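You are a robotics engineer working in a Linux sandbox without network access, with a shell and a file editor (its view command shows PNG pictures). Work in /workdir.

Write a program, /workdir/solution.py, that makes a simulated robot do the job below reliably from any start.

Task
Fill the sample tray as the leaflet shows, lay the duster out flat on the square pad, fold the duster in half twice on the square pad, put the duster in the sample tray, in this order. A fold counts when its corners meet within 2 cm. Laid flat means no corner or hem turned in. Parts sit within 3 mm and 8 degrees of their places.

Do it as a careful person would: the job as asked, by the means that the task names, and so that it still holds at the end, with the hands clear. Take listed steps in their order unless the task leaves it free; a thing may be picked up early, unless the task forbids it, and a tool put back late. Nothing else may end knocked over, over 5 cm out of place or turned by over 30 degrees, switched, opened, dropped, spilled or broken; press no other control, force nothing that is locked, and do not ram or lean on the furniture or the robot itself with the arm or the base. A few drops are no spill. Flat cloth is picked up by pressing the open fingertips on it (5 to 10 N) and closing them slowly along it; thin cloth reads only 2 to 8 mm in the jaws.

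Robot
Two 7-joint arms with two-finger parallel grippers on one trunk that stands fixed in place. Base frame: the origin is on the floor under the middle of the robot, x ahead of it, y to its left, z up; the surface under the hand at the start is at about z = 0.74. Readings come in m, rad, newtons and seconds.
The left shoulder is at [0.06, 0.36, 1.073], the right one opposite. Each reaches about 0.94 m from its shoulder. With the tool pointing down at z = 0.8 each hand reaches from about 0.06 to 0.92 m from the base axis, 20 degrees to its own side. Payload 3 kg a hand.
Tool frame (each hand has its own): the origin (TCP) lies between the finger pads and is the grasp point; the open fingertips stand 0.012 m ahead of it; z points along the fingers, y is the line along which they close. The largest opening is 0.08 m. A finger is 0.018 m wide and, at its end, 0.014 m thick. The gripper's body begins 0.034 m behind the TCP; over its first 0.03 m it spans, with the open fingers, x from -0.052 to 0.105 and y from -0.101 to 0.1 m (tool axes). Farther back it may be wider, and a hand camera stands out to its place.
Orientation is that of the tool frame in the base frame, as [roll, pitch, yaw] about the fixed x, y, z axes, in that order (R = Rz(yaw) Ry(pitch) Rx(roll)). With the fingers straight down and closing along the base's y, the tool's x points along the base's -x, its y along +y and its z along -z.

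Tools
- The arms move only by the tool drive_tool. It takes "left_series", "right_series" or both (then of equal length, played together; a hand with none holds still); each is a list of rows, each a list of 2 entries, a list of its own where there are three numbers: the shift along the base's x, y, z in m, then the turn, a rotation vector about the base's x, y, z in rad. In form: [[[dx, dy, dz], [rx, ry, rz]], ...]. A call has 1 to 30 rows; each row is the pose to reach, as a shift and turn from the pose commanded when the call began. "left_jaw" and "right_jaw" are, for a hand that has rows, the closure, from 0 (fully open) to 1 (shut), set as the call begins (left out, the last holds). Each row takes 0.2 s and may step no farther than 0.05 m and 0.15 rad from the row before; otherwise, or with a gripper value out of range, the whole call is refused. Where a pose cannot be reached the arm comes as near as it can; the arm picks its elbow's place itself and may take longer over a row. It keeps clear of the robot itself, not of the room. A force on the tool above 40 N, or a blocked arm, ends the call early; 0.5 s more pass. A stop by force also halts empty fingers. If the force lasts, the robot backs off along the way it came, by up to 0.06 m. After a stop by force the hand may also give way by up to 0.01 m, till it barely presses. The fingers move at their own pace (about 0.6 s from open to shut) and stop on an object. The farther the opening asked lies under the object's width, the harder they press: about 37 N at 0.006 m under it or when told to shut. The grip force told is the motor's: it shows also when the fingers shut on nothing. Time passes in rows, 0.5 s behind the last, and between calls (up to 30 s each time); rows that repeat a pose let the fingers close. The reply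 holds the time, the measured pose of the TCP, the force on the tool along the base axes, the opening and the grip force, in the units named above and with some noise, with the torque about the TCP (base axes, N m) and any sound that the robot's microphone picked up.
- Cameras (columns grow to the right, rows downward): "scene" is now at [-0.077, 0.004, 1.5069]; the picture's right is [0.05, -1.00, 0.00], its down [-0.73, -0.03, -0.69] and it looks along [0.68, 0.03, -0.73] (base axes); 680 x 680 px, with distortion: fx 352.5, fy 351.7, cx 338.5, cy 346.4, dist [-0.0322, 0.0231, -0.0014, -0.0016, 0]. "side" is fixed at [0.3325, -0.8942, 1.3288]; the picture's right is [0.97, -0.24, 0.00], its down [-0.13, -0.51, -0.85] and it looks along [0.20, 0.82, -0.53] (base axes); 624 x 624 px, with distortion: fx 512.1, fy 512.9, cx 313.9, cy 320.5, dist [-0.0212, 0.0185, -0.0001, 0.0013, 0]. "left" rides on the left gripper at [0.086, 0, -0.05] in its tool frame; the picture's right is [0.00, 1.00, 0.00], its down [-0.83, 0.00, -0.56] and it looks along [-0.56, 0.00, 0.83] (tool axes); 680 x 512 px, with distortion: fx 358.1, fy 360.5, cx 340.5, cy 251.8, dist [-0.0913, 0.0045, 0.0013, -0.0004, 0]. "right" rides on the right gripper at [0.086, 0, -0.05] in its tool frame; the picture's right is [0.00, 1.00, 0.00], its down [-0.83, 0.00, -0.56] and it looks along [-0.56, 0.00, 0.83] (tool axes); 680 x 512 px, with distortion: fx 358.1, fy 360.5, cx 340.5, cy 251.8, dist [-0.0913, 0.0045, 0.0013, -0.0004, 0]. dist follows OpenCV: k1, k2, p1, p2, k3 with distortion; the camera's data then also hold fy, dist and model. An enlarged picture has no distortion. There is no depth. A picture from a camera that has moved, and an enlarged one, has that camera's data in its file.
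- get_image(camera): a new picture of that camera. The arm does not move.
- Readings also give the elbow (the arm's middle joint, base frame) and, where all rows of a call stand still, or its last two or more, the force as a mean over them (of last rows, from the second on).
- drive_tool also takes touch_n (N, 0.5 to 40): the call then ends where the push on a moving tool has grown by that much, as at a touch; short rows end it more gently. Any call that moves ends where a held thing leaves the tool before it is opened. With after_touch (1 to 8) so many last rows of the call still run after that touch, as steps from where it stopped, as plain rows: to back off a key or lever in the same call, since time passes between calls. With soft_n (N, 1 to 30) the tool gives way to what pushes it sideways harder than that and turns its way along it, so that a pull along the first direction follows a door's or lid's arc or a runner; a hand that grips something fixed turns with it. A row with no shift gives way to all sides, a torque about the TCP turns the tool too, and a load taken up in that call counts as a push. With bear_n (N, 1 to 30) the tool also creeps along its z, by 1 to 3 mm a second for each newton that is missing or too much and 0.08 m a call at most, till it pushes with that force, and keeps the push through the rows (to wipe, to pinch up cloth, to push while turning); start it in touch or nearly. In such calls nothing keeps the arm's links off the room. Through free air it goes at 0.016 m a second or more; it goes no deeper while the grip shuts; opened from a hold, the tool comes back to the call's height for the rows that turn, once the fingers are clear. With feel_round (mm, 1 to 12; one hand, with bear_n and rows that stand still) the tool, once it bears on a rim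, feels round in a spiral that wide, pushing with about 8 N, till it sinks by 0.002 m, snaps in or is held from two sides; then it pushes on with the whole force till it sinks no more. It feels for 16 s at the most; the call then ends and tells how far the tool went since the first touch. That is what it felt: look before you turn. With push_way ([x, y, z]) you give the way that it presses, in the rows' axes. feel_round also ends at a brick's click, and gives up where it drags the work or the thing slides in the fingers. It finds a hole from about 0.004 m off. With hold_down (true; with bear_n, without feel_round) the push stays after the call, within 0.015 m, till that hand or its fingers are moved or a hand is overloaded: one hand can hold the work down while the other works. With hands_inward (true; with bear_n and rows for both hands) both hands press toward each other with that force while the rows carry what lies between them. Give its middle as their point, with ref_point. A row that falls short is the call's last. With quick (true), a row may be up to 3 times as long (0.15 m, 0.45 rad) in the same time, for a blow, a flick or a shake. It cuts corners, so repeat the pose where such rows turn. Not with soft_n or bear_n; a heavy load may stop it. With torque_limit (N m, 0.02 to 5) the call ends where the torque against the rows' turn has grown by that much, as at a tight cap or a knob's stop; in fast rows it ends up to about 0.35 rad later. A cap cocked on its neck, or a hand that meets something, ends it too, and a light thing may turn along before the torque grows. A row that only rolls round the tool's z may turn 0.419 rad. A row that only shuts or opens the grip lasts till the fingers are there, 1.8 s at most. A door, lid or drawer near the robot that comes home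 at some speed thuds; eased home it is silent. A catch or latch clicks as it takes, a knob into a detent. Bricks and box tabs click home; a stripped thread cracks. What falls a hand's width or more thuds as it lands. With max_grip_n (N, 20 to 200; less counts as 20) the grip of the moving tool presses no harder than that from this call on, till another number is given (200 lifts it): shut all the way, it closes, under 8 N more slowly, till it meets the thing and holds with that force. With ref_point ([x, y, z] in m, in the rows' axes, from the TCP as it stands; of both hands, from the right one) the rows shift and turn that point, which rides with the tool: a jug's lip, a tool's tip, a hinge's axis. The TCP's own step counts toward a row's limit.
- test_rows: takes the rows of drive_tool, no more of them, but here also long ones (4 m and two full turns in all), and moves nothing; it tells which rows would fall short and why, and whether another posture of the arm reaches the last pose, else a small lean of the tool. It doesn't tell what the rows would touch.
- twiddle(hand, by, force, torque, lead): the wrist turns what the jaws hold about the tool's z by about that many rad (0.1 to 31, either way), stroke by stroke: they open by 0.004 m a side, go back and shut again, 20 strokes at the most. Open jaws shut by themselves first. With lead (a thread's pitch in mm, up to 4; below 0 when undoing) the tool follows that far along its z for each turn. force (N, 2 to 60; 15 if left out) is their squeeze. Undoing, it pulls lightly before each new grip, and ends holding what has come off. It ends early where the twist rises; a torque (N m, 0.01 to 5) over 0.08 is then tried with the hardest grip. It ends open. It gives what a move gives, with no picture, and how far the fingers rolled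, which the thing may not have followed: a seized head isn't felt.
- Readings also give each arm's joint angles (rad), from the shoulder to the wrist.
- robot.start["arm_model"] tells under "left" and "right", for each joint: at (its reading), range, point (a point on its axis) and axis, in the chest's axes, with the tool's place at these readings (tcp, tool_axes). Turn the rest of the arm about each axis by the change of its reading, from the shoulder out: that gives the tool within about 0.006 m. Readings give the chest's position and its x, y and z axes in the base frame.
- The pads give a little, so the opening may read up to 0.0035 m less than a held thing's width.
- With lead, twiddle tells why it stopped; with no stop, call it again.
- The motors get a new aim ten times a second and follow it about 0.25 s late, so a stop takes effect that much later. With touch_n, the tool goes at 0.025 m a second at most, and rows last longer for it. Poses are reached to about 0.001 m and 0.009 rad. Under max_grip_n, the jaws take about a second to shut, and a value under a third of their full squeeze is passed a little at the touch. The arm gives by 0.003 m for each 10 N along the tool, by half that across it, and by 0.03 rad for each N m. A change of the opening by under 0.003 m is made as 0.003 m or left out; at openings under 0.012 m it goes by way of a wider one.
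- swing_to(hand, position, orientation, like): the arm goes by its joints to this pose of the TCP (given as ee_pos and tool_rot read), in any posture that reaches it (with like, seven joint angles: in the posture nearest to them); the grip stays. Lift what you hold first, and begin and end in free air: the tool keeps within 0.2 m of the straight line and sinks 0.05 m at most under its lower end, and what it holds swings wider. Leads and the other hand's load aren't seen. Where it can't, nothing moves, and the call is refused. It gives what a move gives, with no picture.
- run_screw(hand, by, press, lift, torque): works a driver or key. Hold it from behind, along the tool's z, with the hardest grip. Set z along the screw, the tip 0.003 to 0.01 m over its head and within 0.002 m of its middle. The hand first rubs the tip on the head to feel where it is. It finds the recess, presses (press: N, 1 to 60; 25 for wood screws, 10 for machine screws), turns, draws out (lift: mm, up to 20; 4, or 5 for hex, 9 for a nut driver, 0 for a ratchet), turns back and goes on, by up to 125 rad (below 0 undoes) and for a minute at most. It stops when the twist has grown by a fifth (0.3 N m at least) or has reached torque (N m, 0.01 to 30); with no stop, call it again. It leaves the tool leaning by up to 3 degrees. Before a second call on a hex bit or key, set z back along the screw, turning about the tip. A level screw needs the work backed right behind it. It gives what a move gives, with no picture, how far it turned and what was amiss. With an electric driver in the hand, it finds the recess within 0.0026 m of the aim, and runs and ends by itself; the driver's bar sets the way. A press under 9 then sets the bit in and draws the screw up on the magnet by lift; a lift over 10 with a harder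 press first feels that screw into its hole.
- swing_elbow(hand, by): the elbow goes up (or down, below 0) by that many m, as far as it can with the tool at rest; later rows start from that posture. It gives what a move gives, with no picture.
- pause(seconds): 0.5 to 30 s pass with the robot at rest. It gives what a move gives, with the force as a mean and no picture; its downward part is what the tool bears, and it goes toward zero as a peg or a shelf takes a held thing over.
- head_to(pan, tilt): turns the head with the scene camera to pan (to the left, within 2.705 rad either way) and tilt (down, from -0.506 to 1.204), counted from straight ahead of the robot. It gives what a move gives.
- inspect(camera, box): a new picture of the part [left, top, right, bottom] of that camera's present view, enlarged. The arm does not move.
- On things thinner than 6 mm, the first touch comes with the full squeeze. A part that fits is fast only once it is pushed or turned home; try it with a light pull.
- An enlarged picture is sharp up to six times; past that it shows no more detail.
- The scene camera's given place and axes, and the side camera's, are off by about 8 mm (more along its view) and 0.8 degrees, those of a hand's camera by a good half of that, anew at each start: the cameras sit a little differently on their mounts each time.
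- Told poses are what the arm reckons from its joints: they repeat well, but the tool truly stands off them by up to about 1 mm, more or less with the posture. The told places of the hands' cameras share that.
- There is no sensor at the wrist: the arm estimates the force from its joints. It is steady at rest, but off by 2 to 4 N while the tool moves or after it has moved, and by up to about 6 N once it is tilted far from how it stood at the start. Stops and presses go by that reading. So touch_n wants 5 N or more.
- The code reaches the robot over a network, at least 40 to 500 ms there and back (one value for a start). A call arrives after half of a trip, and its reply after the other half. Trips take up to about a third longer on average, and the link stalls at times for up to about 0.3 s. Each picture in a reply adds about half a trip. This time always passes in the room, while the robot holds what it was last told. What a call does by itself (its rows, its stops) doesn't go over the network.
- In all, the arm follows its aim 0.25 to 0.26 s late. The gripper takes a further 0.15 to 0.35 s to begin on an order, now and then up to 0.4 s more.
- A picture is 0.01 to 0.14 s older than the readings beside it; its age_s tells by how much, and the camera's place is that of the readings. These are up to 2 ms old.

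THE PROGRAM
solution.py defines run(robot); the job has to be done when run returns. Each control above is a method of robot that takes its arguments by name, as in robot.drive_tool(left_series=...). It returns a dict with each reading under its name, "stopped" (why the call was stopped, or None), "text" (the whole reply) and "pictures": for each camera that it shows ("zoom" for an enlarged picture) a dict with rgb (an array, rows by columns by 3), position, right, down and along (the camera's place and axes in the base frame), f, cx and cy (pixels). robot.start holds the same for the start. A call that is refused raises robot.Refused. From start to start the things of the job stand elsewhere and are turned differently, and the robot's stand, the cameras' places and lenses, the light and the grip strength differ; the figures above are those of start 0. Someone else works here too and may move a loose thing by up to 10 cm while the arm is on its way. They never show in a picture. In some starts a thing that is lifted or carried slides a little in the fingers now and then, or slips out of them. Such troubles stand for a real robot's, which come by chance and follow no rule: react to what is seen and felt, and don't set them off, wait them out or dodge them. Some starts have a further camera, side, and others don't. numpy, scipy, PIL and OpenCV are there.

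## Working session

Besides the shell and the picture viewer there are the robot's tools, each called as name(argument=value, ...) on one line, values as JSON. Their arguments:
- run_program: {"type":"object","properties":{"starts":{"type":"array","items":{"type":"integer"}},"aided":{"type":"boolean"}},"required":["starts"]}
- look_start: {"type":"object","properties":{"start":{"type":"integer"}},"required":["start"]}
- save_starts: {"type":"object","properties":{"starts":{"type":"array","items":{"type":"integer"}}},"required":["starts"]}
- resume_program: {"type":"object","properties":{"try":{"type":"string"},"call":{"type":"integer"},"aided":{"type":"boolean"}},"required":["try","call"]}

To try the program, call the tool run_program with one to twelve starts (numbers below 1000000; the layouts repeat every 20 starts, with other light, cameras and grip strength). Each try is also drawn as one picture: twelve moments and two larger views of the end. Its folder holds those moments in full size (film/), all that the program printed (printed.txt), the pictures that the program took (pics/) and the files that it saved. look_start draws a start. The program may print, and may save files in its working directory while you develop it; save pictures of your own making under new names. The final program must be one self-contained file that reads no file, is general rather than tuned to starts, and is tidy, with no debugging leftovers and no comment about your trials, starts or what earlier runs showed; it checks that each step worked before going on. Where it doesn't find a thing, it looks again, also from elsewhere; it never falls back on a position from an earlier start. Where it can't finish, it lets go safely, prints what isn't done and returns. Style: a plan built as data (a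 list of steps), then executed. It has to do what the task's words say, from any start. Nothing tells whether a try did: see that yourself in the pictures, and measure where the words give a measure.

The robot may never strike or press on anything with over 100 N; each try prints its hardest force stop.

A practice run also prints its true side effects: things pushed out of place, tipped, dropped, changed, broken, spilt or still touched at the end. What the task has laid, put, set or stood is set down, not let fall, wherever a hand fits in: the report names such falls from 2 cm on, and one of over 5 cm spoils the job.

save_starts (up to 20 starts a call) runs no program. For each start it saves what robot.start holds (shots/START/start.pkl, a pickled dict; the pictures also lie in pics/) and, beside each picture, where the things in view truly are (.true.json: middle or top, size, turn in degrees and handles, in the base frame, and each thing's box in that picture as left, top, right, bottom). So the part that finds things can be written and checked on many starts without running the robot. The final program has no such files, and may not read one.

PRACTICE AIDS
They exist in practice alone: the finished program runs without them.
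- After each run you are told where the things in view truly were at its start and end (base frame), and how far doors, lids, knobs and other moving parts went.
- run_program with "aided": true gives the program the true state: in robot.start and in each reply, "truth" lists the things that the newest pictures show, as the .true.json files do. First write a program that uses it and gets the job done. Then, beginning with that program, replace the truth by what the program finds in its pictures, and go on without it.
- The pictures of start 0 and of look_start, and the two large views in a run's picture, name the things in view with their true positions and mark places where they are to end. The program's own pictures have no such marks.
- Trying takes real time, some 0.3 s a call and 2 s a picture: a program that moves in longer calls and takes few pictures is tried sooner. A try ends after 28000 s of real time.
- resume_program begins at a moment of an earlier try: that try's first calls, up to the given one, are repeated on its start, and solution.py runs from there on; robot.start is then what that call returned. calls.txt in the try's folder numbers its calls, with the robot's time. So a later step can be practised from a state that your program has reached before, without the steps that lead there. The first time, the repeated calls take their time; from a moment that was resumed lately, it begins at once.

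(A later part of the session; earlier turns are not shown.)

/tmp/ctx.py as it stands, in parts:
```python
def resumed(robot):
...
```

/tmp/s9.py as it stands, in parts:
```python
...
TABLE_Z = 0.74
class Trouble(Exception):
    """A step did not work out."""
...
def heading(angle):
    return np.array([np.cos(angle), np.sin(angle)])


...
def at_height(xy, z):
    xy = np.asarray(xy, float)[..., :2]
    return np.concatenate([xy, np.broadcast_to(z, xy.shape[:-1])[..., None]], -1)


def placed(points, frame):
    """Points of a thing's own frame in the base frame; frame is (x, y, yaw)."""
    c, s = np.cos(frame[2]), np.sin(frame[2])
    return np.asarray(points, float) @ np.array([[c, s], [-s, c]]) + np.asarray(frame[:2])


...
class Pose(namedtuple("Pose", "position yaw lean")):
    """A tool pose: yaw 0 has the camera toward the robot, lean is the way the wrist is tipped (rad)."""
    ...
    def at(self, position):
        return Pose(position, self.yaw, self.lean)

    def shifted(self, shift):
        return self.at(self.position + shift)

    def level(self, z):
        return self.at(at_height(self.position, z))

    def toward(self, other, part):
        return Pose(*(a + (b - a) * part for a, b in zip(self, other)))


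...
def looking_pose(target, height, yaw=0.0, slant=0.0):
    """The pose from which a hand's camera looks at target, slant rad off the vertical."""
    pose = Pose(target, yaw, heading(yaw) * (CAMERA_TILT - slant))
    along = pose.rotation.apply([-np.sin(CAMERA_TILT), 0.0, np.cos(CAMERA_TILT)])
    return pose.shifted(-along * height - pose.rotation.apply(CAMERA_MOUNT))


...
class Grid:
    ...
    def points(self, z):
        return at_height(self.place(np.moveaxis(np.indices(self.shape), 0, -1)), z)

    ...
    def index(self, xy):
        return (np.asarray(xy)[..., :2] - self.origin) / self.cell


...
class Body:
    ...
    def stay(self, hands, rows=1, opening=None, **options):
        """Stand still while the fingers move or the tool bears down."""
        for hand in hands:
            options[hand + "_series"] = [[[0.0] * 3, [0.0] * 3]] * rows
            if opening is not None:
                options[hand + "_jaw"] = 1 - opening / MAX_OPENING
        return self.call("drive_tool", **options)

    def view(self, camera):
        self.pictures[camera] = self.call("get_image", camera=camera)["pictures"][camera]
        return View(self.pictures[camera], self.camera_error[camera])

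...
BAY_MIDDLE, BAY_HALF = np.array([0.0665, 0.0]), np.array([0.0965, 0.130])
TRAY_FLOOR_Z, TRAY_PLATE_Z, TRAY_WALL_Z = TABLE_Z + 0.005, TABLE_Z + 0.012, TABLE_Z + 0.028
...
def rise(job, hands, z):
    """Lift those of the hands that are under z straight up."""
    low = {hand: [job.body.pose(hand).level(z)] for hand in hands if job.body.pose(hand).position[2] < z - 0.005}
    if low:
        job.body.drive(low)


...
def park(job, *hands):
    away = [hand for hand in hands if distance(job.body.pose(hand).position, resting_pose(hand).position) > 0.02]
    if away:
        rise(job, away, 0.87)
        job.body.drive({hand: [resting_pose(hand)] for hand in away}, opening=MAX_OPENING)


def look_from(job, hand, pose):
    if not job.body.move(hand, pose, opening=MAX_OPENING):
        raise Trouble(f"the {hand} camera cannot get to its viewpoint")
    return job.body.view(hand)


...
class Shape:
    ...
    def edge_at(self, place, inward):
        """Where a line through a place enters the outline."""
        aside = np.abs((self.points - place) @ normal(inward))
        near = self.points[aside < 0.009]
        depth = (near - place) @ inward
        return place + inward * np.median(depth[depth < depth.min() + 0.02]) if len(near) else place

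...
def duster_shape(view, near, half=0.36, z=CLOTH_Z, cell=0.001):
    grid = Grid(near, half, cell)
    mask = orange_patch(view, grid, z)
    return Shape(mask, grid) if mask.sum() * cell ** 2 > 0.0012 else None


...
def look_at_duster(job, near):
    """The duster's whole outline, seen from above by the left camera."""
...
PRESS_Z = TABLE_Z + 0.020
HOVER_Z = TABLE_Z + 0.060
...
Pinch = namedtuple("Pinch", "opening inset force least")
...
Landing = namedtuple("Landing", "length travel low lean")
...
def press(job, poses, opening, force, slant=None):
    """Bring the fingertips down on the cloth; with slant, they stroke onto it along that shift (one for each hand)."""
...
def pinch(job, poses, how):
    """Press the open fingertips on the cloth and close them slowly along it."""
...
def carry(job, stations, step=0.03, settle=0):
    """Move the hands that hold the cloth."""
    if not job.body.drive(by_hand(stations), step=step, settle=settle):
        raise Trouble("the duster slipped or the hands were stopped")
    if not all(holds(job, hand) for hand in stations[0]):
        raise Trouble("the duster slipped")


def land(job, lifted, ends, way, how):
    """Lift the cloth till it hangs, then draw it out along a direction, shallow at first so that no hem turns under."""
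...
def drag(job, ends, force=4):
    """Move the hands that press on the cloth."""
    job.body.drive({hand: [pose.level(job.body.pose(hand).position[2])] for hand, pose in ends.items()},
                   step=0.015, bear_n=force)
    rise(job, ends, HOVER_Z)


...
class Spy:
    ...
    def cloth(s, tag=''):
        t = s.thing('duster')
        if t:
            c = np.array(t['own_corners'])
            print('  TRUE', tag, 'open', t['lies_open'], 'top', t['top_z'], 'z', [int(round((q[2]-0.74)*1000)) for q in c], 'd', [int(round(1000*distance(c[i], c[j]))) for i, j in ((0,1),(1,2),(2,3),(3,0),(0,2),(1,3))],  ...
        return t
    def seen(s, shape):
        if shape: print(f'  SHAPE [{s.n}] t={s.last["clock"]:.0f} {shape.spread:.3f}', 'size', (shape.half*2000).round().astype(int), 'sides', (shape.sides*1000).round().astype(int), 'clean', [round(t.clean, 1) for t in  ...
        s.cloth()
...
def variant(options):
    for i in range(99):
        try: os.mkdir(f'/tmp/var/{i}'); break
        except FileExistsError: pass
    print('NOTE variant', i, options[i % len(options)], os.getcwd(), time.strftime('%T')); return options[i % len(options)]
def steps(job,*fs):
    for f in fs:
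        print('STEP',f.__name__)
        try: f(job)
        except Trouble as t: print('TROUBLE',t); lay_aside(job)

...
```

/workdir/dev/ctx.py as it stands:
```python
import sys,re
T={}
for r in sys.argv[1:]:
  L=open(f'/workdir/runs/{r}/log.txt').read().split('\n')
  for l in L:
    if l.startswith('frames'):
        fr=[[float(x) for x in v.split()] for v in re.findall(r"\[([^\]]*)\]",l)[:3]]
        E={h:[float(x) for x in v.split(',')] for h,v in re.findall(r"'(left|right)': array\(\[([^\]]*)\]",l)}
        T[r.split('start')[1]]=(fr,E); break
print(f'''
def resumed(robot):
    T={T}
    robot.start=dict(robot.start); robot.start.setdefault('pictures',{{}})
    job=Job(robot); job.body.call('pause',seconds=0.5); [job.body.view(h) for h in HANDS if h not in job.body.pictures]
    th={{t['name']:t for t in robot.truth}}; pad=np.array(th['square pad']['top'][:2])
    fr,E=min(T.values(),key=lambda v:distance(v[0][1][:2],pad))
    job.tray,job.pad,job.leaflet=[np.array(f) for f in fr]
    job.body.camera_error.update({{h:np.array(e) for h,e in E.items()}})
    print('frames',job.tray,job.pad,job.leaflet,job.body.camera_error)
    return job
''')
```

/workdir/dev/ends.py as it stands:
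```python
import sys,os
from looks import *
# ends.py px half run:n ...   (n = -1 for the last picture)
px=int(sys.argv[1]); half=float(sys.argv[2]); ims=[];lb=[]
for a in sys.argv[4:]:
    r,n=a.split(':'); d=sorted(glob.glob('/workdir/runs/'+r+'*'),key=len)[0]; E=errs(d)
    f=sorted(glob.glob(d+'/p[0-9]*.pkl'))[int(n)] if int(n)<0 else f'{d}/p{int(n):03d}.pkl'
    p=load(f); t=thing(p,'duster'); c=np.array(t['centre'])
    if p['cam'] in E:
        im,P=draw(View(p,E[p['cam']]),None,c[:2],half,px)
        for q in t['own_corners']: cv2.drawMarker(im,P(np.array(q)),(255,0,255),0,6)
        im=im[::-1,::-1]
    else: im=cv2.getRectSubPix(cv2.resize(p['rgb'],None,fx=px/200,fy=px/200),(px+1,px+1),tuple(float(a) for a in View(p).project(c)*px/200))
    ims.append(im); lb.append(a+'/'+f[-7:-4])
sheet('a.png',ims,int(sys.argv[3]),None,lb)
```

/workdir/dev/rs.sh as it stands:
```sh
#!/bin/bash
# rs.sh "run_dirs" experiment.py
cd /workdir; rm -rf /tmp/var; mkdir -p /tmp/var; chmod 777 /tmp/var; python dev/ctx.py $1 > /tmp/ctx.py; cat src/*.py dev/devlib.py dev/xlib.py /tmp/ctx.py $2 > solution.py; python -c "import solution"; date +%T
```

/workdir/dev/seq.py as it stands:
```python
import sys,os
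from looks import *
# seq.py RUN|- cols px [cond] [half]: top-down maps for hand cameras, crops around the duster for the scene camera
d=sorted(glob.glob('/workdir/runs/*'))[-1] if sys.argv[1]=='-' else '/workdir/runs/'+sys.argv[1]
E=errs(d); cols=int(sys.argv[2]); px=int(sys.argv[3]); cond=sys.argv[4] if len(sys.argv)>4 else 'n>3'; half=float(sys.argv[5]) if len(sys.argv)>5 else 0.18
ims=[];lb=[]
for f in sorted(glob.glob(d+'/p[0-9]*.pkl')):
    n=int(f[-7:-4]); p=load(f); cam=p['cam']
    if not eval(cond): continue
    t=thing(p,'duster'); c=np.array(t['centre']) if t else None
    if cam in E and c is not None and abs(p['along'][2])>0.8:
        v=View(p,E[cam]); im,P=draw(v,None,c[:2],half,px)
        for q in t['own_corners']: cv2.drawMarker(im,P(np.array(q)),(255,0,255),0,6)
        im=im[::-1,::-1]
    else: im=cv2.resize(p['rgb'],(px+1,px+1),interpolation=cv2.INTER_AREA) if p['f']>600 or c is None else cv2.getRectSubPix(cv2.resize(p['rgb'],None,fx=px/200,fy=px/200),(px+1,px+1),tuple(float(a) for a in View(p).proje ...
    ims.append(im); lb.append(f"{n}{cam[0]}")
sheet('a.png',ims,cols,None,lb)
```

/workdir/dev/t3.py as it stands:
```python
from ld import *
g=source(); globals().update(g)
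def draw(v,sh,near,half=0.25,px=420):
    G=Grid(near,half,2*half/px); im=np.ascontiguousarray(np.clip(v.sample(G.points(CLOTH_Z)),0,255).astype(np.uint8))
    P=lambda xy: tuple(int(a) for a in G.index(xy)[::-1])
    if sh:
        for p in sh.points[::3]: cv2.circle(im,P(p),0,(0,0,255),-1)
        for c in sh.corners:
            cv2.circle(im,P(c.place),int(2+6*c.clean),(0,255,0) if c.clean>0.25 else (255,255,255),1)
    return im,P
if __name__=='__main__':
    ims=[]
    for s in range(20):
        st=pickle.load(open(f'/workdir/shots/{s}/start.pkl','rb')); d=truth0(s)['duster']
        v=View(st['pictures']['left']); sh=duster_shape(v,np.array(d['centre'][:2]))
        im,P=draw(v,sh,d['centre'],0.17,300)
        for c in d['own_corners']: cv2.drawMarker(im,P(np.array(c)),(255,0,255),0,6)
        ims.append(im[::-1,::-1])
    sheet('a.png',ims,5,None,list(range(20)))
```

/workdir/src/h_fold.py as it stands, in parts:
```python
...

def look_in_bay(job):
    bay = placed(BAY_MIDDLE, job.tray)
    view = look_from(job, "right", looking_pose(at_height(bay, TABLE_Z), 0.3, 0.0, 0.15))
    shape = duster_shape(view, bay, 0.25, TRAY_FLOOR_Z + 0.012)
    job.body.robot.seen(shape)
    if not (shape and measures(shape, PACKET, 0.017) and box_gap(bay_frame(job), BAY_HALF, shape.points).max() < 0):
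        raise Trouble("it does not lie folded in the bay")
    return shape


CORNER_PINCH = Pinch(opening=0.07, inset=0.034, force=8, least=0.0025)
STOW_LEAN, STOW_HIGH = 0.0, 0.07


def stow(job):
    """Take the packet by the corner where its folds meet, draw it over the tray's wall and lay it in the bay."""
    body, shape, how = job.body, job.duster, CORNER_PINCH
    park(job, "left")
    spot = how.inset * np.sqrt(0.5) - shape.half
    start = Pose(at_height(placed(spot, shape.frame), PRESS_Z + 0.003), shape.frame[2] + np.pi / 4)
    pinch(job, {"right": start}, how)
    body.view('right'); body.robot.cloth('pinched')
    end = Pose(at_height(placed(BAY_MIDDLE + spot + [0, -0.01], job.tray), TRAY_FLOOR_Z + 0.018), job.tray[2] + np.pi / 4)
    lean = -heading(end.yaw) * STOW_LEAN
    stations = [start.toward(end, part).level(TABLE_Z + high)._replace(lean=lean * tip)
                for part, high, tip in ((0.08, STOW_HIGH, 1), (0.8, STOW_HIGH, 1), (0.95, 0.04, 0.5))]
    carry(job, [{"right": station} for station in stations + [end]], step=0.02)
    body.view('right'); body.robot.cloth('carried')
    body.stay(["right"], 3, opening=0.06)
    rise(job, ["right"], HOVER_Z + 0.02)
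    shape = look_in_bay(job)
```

resume_program(try="046_start9", call=129, aided=true)

```text
start 9: the program ran to its end; ended at 273 s after 17 calls; force stops 0; side effects: none; picture: runs/049_start9/film.png
truly, at the start (base frame, m): gold sample reflector middle [0.403, -0.516, 0.754], turned 93.0 degrees; white sample reflector middle [0.588, -0.691, 0.754], turned 176.0 degrees; silver sample reflector middle [0.64, -0.62, 0.754], turned -170.0 degrees; brown sample reflector middle [0.352, -0.6, 0.754], turned -20.0 degrees; black sample reflector middle [0.592, -0.52, 0.754], turned -40.0 degrees; blue sample lens middle [0.444, -0.597, 0.751], turned -105.0 degrees; pink sample lens middle [0.464, -0.529, 0.751], turned -118.0 degrees; red sample lens middle [0.425, -0.712, 0.751], turned 39.0 degrees; purple sample lens middle [0.662, -0.501, 0.751], turned 139.0 degrees; yellow sample lens middle [0.525, -0.718, 0.751], turned -156.0 degrees; green sample lens middle [0.677, -0.557, 0.751], turned 18.0 degrees; duster middle [0.541, 0.327, 0.756], its own corners [[0.516, 0.395, 0.741], [0.475, 0.328, 0.742], [0.597, 0.248, 0.741], [0.651, 0.41, 0.745]], 37% lying open; square pad top [0.5, 0.025, 0.742], turned -90.0 degrees; sample tray top [0.567, -0.31, 0.745], turned -90.0 degrees; sample tray middle [0.5, -0.31, 0.754], turned -90.0 degrees; sample tray leaflet middle [0.854, -0.266, 0.873], turned -96.0 degrees
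truly, at the end (base frame, m): gold sample reflector middle [0.403, -0.516, 0.754], turned 93.0 degrees; white sample reflector middle [0.588, -0.691, 0.754], turned 176.0 degrees; silver sample reflector middle [0.64, -0.62, 0.754], turned -170.0 degrees; brown sample reflector middle [0.352, -0.6, 0.754], turned -20.0 degrees; black sample reflector middle [0.592, -0.52, 0.754], turned -40.0 degrees; blue sample lens middle [0.444, -0.597, 0.751], turned -105.0 degrees; pink sample lens middle [0.464, -0.529, 0.751], turned -118.0 degrees; red sample lens middle [0.425, -0.712, 0.751], turned 39.0 degrees; purple sample lens middle [0.662, -0.501, 0.751], turned 139.0 degrees; yellow sample lens middle [0.525, -0.718, 0.751], turned -156.0 degrees; green sample lens middle [0.677, -0.557, 0.751], turned 18.0 degrees; duster middle [0.569, -0.325, 0.75], its own corners [[0.65, -0.29, 0.754], [0.627, -0.262, 0.764], [0.63, -0.262, 0.753], [0.629, -0.254, 0.752]], 29% lying open; square pad top [0.5, 0.025, 0.742], turned -90.0 degrees; sample tray top [0.567, -0.31, 0.745], turned -90.0 degrees; sample tray middle [0.5, -0.31, 0.754], turned -90.0 degrees; sample tray leaflet middle [0.854, -0.266, 0.873], turned -96.0 degrees
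```

```bash
cd /workdir; python dev/rel.py '04[789]_*'; grep -h "j.*1.0.*Rx" runs/04[789]*/log.txt | grep -v bear| cut -c1-150;  cd dev; python ends.py 300 0.11 3 047:-1 048:-1 049:-1
```

```text
== 047_start9 0 ('corner', 0.046, 0.018, 9, 0.05, 0.3, 0)
    P h12 d19 (1,-7,23) (-3,4,18) (0,-1,8) (3,3,7)
   pinched P h15 d20 (0,-9,22) (-4,5,20) (2,0,8) (4,4,8)
   carried P h19 d22 (4,-12,23) (-6,2,23) (1,4,14) (1,7,13)
    P h18 d20 (6,-11,22) (-6,2,23) (0,3,13) (0,6,13)
   TROUBLE it does not lie folded in the bay 
== 048_start9 1 ('mid', 0.04, 0.012, 9, 0.08, 0.3, 1)
    P h12 d19 (1,-7,23) (-3,4,18) (0,-1,8) (3,3,7)
   pinched P h16 d21 (2,-11,21) (-4,3,18) (0,2,8) (2,5,8)
   carried P h36 d38 (9,-18,25) (-3,-3,22) (-1,5,13) (-6,15,13)
    P h35 d37 (9,-17,25) (-3,-3,22) (-1,5,13) (-6,15,13)
== 049_start9 2 ('mid', 0.03, 0.006, 9, 0.12, 0.3, 0)
    P h12 d19 (1,-7,23) (-3,4,18) (0,-1,8) (3,3,7)
   pinched P h31 d31 (9,-19,18) (-7,7,20) (-3,4,8) (0,7,7)
   carried P h42 d42 (16,-23,14) (-7,5,24) (-3,6,13) (-5,13,12)
    P h42 d42 (16,-23,14) (-7,5,24) (-4,5,13) (-5,13,12)
   [10] t=263.9 drive_tool {'right_jaw': 1.0} Rx3 [0.5099, 0.0211, 0.7636] F[-0.8, -0.6, -1.9] o=0.0029/44.4
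   [10] t=262.1 drive_tool {'right_jaw': 1.0} Rx3 [0.5657, 0.0187, 0.7634] F[-0.6, 0.3, -0.9] o=0.0031/45.0
   [10] t=261.9 drive_tool {'right_jaw': 1.0} Rx3 [0.5654, 0.013, 0.7657] F[-0.4, 0.7, -1.1] o=0.0025/45.0
```

View /workdir/view/a.png

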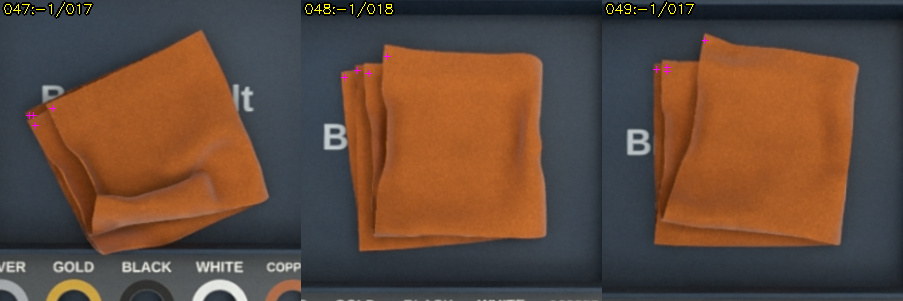

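```bash
cd /workdir; python - <<'E'
p='/workdir/src/h_fold.py'; s=open(p).read()
s=s[:s.index('CORNER_PINCH =')]+'''CORNER_PINCH = Pinch(opening=0.046, inset=0.018, force=9, least=0.0025)
PACKET_LANDING = Landing(length=0.158, travel=0.175, low=0.03, lean=0.35)


def stow(job):
    """Hang the packet from the corner where its folds meet and lay it in the bay along its diagonal."""
    body, shape, how = job.body, job.duster, CORNER_PINCH
    park(job, "left")
    inward = heading(shape.frame[2] + np.pi / 4)
    apex = shape.points[np.argmin(shape.points @ inward)]
    start = Pose(at_height(apex + inward * how.inset, PRESS_Z + 0.003), shape.frame[2] - np.pi / 4, -inward * 0.05)
    pinch(job, {"right": start}, how)
    body.view('right'); body.robot.cloth('pinched')
    end = Pose(at_height(placed(BAY_MIDDLE - 0.042, job.tray), PRESS_Z), job.tray[2] - np.pi / 4)
    carry(job, [{"right": Pose(at_height(start.position[:2] + inward * back, TABLE_Z + high), start.yaw)}
                for back, high in ((0.0, 0.06), (0.04, 0.13), (0.08, 0.22))])
    body.view('scene'); body.robot.cloth('hanging')
    way = -heading(job.tray[2] + np.pi / 4)
    land(job, {"right": end.at(at_height(end.position[:2] - way * PACKET_LANDING.travel, TABLE_Z + 0.22))},
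         {"right": end}, way, PACKET_LANDING)
    body.view('right'); body.robot.cloth('carried')
    body.stay(["right"], 3, opening=0.04)
    rise(job, ["right"], HOVER_Z + 0.02)
    shape = look_in_bay(job)

'''
open(p,'w').write(s)
E
cat > dev/x.py <<'E'
@dev
def run(robot):
    job=resumed(robot); b=job.body
    variant([0])
    look_at_duster(job,job.pad[:2])
    steps(job,stow)
E
dev/rs.sh "037_start9 037_start5 037_start10 037_start7 037_start11 037_start0 037_start1" dev/x.py
```

```text
00:46:40
```

resume_program(try="046_start9", call=129, aided=true)

```text
start 9: the program ran to its end; ended at 280 s after 20 calls; force stops 0; side effects: none; picture: runs/050_start9/film.png
truly, at the start (base frame, m): gold sample reflector middle [0.403, -0.516, 0.754], turned 93.0 degrees; white sample reflector middle [0.588, -0.691, 0.754], turned 176.0 degrees; silver sample reflector middle [0.64, -0.62, 0.754], turned -170.0 degrees; brown sample reflector middle [0.352, -0.6, 0.754], turned -20.0 degrees; black sample reflector middle [0.592, -0.52, 0.754], turned -40.0 degrees; blue sample lens middle [0.444, -0.597, 0.751], turned -105.0 degrees; pink sample lens middle [0.464, -0.529, 0.751], turned -118.0 degrees; red sample lens middle [0.425, -0.712, 0.751], turned 39.0 degrees; purple sample lens middle [0.662, -0.501, 0.751], turned 139.0 degrees; yellow sample lens middle [0.525, -0.718, 0.751], turned -156.0 degrees; green sample lens middle [0.677, -0.557, 0.751], turned 18.0 degrees; duster middle [0.541, 0.327, 0.756], its own corners [[0.516, 0.395, 0.741], [0.475, 0.328, 0.742], [0.597, 0.248, 0.741], [0.651, 0.41, 0.745]], 37% lying open; square pad top [0.5, 0.025, 0.742], turned -90.0 degrees; sample tray top [0.567, -0.31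, 0.745], turned -90.0 degrees; sample tray middle [0.5, -0.31, 0.754], turned -90.0 degrees; sample tray leaflet middle [0.854, -0.266, 0.873], turned -96.0 degrees
truly, at the end (base frame, m): gold sample reflector middle [0.403, -0.516, 0.754], turned 93.0 degrees; white sample reflector middle [0.588, -0.691, 0.754], turned 176.0 degrees; silver sample reflector middle [0.64, -0.62, 0.754], turned -170.0 degrees; brown sample reflector middle [0.352, -0.6, 0.754], turned -20.0 degrees; black sample reflector middle [0.592, -0.52, 0.754], turned -40.0 degrees; blue sample lens middle [0.444, -0.597, 0.751], turned -105.0 degrees; pink sample lens middle [0.464, -0.529, 0.751], turned -118.0 degrees; red sample lens middle [0.425, -0.712, 0.751], turned 39.0 degrees; purple sample lens middle [0.662, -0.501, 0.751], turned 139.0 degrees; yellow sample lens middle [0.525, -0.718, 0.751], turned -156.0 degrees; green sample lens middle [0.677, -0.557, 0.751], turned 18.0 degrees; duster middle [0.57, -0.305, 0.751], its own corners [[0.633, -0.255, 0.76], [0.611, -0.223, 0.76], [0.612, -0.225, 0.746], [0.644, -0.256, 0.758]], 28% lying open; square pad top [0.5, 0.025, 0.742], turned -90.0 degrees; sample tray top [0.567, -0.31, 0.745], turned -90.0 degrees; sample tray middle [0.5, -0.31, 0.754], turned -90.0 degrees; sample tray leaflet middle [0.854, -0.266, 0.873], turned -96.0 degrees
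```

```bash
cd /workdir; python dev/rel.py '050_*'; cd dev; python seq.py - 5 260 "n>8" 0.13
```

```text
== 050_start9 0 0
    P h12 d19 (1,-7,23) (-3,4,18) (0,-1,8) (3,3,7)
   pinched P h14 d19 (0,-8,22) (-4,5,20) (2,0,9) (4,4,8)
   hanging P h34 d34 (14,-5,69) (-4,18,59) (-14,3,59) (4,-15,53)
   carried P h47 d47 (8,-16,21) (-14,17,21) (-12,15,6) (20,-16,18)
    P h47 d47 (8,-15,20) (-14,17,20) (-13,15,6) (19,-16,18)
   TROUBLE it does not lie folded in the bay 
```

View /workdir/view/a.png

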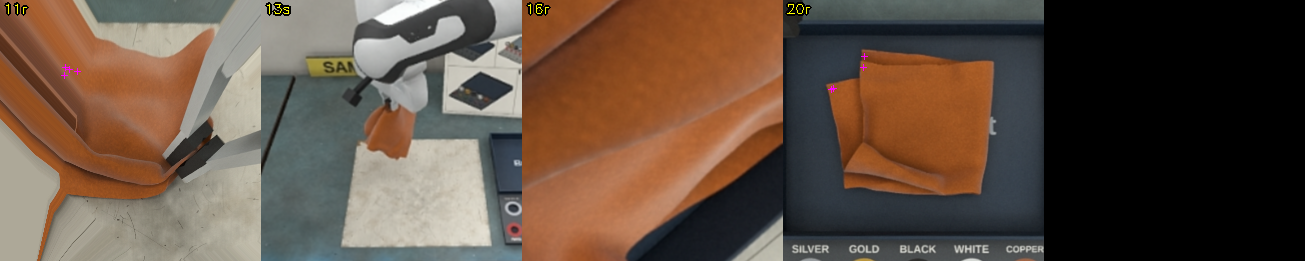

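```bash
cd /workdir; python - <<'E'
p='/workdir/src/h_fold.py'; s=open(p).read()
s=s[:s.index('def look_in_bay')]+'''def look_in_bay(job):
    bay = placed(BAY_MIDDLE, job.tray)
    view = look_from(job, "right", looking_pose(at_height(bay, TABLE_Z), 0.3, 0.0, 0.15))
    shape = duster_shape(view, bay, 0.25, TRAY_FLOOR_Z + 0.012)
    job.body.robot.seen(shape)
    if shape is None:
        raise Trouble("it is not in the bay")
    return shape


CORNER_PINCH = Pinch(opening=0.046, inset=0.016, force=9, least=0.0025)
ANGLE, ALONG, TURN, HIGH = 0.0, 0.014, 0.25, 0.065


def stow(job):
    """Take the packet where its two folds meet, so that no layer can slide, and draw it over the wall into the bay."""
    body, shape, how = job.body, job.duster, CORNER_PINCH
    park(job, "left")
    inward = heading(shape.frame[2] + np.pi / 2 - ANGLE)
    place = shape.edge_at(placed([ALONG, 0.012] - shape.half, shape.frame), inward) + inward * how.inset
    start = Pose(at_height(place, PRESS_Z + 0.003), shape.frame[2] - ANGLE, -inward * 0.05)
    pinch(job, {"right": start}, how)
    body.view('right'); body.robot.cloth('pinched')
    end = Pose(at_height(placed(BAY_MIDDLE + [-0.035, -0.055], job.tray), TRAY_FLOOR_Z + 0.02), job.tray[2] - ANGLE - TURN)
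    stations = [start.toward(end, part).level(TABLE_Z + high).shifted([aside, 0, 0])._replace(lean=-inward * lean)
                for part, high, aside, lean in ((0.08, HIGH, 0, 0.3), (0.8, HIGH, 0.03, 0.3), (0.93, 0.04, 0.015, 0.2))]
    carry(job, [{"right": station} for station in stations + [end]], step=0.02)
    body.view('right'); body.robot.cloth('carried')
    body.stay(["right"], 3, opening=0.04)
    rise(job, ["right"], HOVER_Z + 0.02)
    shape = look_in_bay(job)
    press(job, {"right": Pose(at_height(shape.frame, PRESS_Z + 0.012), shape.frame[2])}, 0.07, 5)
    drag(job, {"right": Pose(at_height(placed(BAY_MIDDLE, job.tray), PRESS_Z), job.tray[2])}, 5)
    shape = look_in_bay(job)
    out = heading(shape.frame[2] + np.pi / 2)
    pose = Pose(at_height(placed(shape.half - [0.04, 0.025], shape.frame), PRESS_Z + 0.012), shape.frame[2] + np.pi / 2)
    press(job, {"right": pose}, 0.04, 9, {"right": out * 0.03})
    rise(job, ["right"], HOVER_Z + 0.02)
    shape = look_in_bay(job)

'''
open(p,'w').write(s)
E
cat > dev/x.py <<'E'
@dev
def run(robot):
    global ANGLE,ALONG
    job=resumed(robot); b=job.body
    ANGLE,ALONG=variant([(0.0,0.014),(0.4,0.012)])
    look_at_duster(job,job.pad[:2])
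    steps(job,stow)
E
dev/rs.sh "037_start9 037_start5 037_start10 037_start7 037_start11 037_start0 037_start1" dev/x.py
```

```text
00:50:37
```

resume_program(try="046_start9", call=129, aided=true)

```text
start 9: the program ran to its end; ended at 294 s after 30 calls; force stops 0; side effects: none; picture: runs/051_start9/film.png
truly, at the start (base frame, m): gold sample reflector middle [0.403, -0.516, 0.754], turned 93.0 degrees; white sample reflector middle [0.588, -0.691, 0.754], turned 176.0 degrees; silver sample reflector middle [0.64, -0.62, 0.754], turned -170.0 degrees; brown sample reflector middle [0.352, -0.6, 0.754], turned -20.0 degrees; black sample reflector middle [0.592, -0.52, 0.754], turned -40.0 degrees; blue sample lens middle [0.444, -0.597, 0.751], turned -105.0 degrees; pink sample lens middle [0.464, -0.529, 0.751], turned -118.0 degrees; red sample lens middle [0.425, -0.712, 0.751], turned 39.0 degrees; purple sample lens middle [0.662, -0.501, 0.751], turned 139.0 degrees; yellow sample lens middle [0.525, -0.718, 0.751], turned -156.0 degrees; green sample lens middle [0.677, -0.557, 0.751], turned 18.0 degrees; duster middle [0.541, 0.327, 0.756], its own corners [[0.516, 0.395, 0.741], [0.475, 0.328, 0.742], [0.597, 0.248, 0.741], [0.651, 0.41, 0.745]], 37% lying open; square pad top [0.5, 0.025, 0.742], turned -90.0 degrees; sample tray top [0.567, -0.31, 0.745], turned -90.0 degrees; sample tray middle [0.5, -0.31, 0.754], turned -90.0 degrees; sample tray leaflet middle [0.854, -0.266, 0.873], turned -96.0 degrees
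truly, at the end (base frame, m): gold sample reflector middle [0.403, -0.516, 0.754], turned 93.0 degrees; white sample reflector middle [0.588, -0.691, 0.754], turned 176.0 degrees; silver sample reflector middle [0.64, -0.62, 0.754], turned -170.0 degrees; brown sample reflector middle [0.352, -0.6, 0.754], turned -20.0 degrees; black sample reflector middle [0.592, -0.52, 0.754], turned -40.0 degrees; blue sample lens middle [0.444, -0.597, 0.751], turned -105.0 degrees; pink sample lens middle [0.464, -0.529, 0.751], turned -118.0 degrees; red sample lens middle [0.425, -0.712, 0.751], turned 39.0 degrees; purple sample lens middle [0.662, -0.501, 0.751], turned 139.0 degrees; yellow sample lens middle [0.525, -0.718, 0.751], turned -156.0 degrees; green sample lens middle [0.677, -0.557, 0.751], turned 18.0 degrees; duster middle [0.576, -0.319, 0.75], its own corners [[0.634, -0.263, 0.757], [0.622, -0.246, 0.755], [0.634, -0.251, 0.75], [0.64, -0.247, 0.753]], 26% lying open; square pad top [0.5, 0.025, 0.742], turned -90.0 degrees; sample tray top [0.567, -0.31, 0.745], turned -90.0 degrees; sample tray middle [0.5, -0.31, 0.754], turned -90.0 degrees; sample tray leaflet middle [0.854, -0.266, 0.873], turned -96.0 degrees
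```

resume_program(try="046_start9", call=129, aided=true)

```text
start 9: the program ran to its end; ended at 294 s after 30 calls; force stops 0; side effects: none; picture: runs/052_start9/film.png
truly, at the start (base frame, m): gold sample reflector middle [0.403, -0.516, 0.754], turned 93.0 degrees; white sample reflector middle [0.588, -0.691, 0.754], turned 176.0 degrees; silver sample reflector middle [0.64, -0.62, 0.754], turned -170.0 degrees; brown sample reflector middle [0.352, -0.6, 0.754], turned -20.0 degrees; black sample reflector middle [0.592, -0.52, 0.754], turned -40.0 degrees; blue sample lens middle [0.444, -0.597, 0.751], turned -105.0 degrees; pink sample lens middle [0.464, -0.529, 0.751], turned -118.0 degrees; red sample lens middle [0.425, -0.712, 0.751], turned 39.0 degrees; purple sample lens middle [0.662, -0.501, 0.751], turned 139.0 degrees; yellow sample lens middle [0.525, -0.718, 0.751], turned -156.0 degrees; green sample lens middle [0.677, -0.557, 0.751], turned 18.0 degrees; duster middle [0.541, 0.327, 0.756], its own corners [[0.516, 0.395, 0.741], [0.475, 0.328, 0.742], [0.597, 0.248, 0.741], [0.651, 0.41, 0.745]], 37% lying open; square pad top [0.5, 0.025, 0.742], turned -90.0 degrees; sample tray top [0.567, -0.31, 0.745], turned -90.0 degrees; sample tray middle [0.5, -0.31, 0.754], turned -90.0 degrees; sample tray leaflet middle [0.854, -0.266, 0.873], turned -96.0 degrees
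truly, at the end (base frame, m): gold sample reflector middle [0.403, -0.516, 0.754], turned 93.0 degrees; white sample reflector middle [0.588, -0.691, 0.754], turned 176.0 degrees; silver sample reflector middle [0.64, -0.62, 0.754], turned -170.0 degrees; brown sample reflector middle [0.352, -0.6, 0.754], turned -20.0 degrees; black sample reflector middle [0.592, -0.52, 0.754], turned -40.0 degrees; blue sample lens middle [0.444, -0.597, 0.751], turned -105.0 degrees; pink sample lens middle [0.464, -0.529, 0.751], turned -118.0 degrees; red sample lens middle [0.425, -0.712, 0.751], turned 39.0 degrees; purple sample lens middle [0.662, -0.501, 0.751], turned 139.0 degrees; yellow sample lens middle [0.525, -0.718, 0.751], turned -156.0 degrees; green sample lens middle [0.677, -0.557, 0.751], turned 18.0 degrees; duster middle [0.575, -0.322, 0.75], its own corners [[0.636, -0.265, 0.76], [0.626, -0.254, 0.757], [0.631, -0.249, 0.752], [0.63, -0.245, 0.751]], 26% lying open; square pad top [0.5, 0.025, 0.742], turned -90.0 degrees; sample tray top [0.567, -0.31, 0.745], turned -90.0 degrees; sample tray middle [0.5, -0.31, 0.754], turned -90.0 degrees; sample tray leaflet middle [0.854, -0.266, 0.873], turned -96.0 degrees
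```

```bash
cd /workdir; python dev/rel.py '05[12]_*'; cd dev; python ends.py 260 0.11 4 051:-4 051:-3 051:-2 051:-1 052:-4 052:-3 052:-2 052:-1
```

```text
== 051_start9 0 (0.0, 0.014)
    P h12 d19 (1,-7,23) (-3,4,18) (0,-1,8) (3,3,7)
   pinched P h13 d20 (2,-8,23) (-4,4,19) (0,0,8) (3,4,8)
   carried P h31 d33 (7,-16,26) (-6,0,23) (-2,3,12) (0,14,14)
    P h32 d34 (9,-17,24) (-4,0,24) (-3,3,11) (-2,13,11)
    P h22 d22 (2,-12,20) (-11,6,17) (2,0,11) (7,5,14)
    P h21 d21 (2,-11,17) (-10,6,15) (2,1,10) (8,5,13)
== 052_start9 1 (0.4, 0.012)
    P h12 d19 (1,-7,23) (-3,4,18) (0,-1,8) (3,3,7)
   pinched P h14 d19 (-1,-9,21) (-5,4,18) (2,1,9) (4,4,8)
   carried P h21 d23 (3,-12,23) (-6,-1,19) (2,5,15) (0,9,14)
    P h21 d23 (5,-12,23) (-6,-1,20) (1,4,14) (-1,8,13)
    P h22 d24 (5,-12,23) (-6,0,20) (1,4,14) (-1,8,13)
    P h21 d23 (5,-12,20) (-5,-1,17) (0,4,12) (-1,8,11)
```

View /workdir/view/a.png

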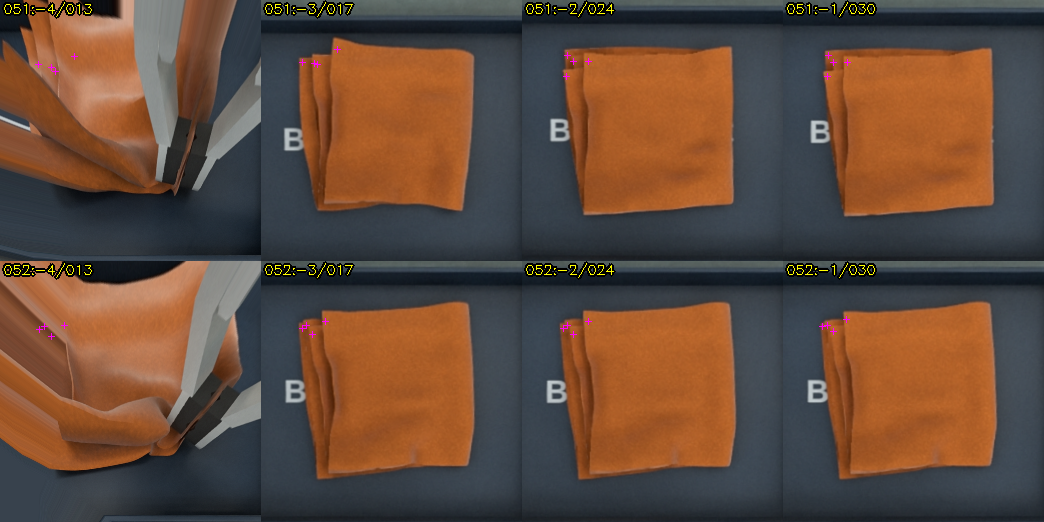

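```bash
cd /workdir/dev; python looks.py 037 9 150 0 1 7 11 3 9 10 5; grep -m3 -A8 "DO trail" ../runs/037_start0/log.txt | grep -c . ; grep -B3 "cannot be pinched" ../runs/037_start0/log.txt | grep drive_tool | cut -c1-120 | head -4
```

```text
29
   [80] t=173.7 drive_tool {} Lx22 [0.5202, 0.5454, 0.7849] F[-0.3, -1.8, 0.5] o=0.0019/36.8
   [81] t=176.2 drive_tool {'right_jaw': 0.0} Rx10 [0.5206, 0.2429, 0.9518] F[-0.2, 0.5, 0.1] o=0.08/0.1
   [120] t=258.0 drive_tool {} Lx22 [0.5201, 0.5451, 0.785] F[0.2, -0.4, 2.5] o=0.0025/37.0
   [121] t=261.3 drive_tool {'right_jaw': 0.0} Rx10 [0.5205, 0.2411, 0.9529] F[-0.7, -0.4, -0.6] o=0.0798/0.0
```

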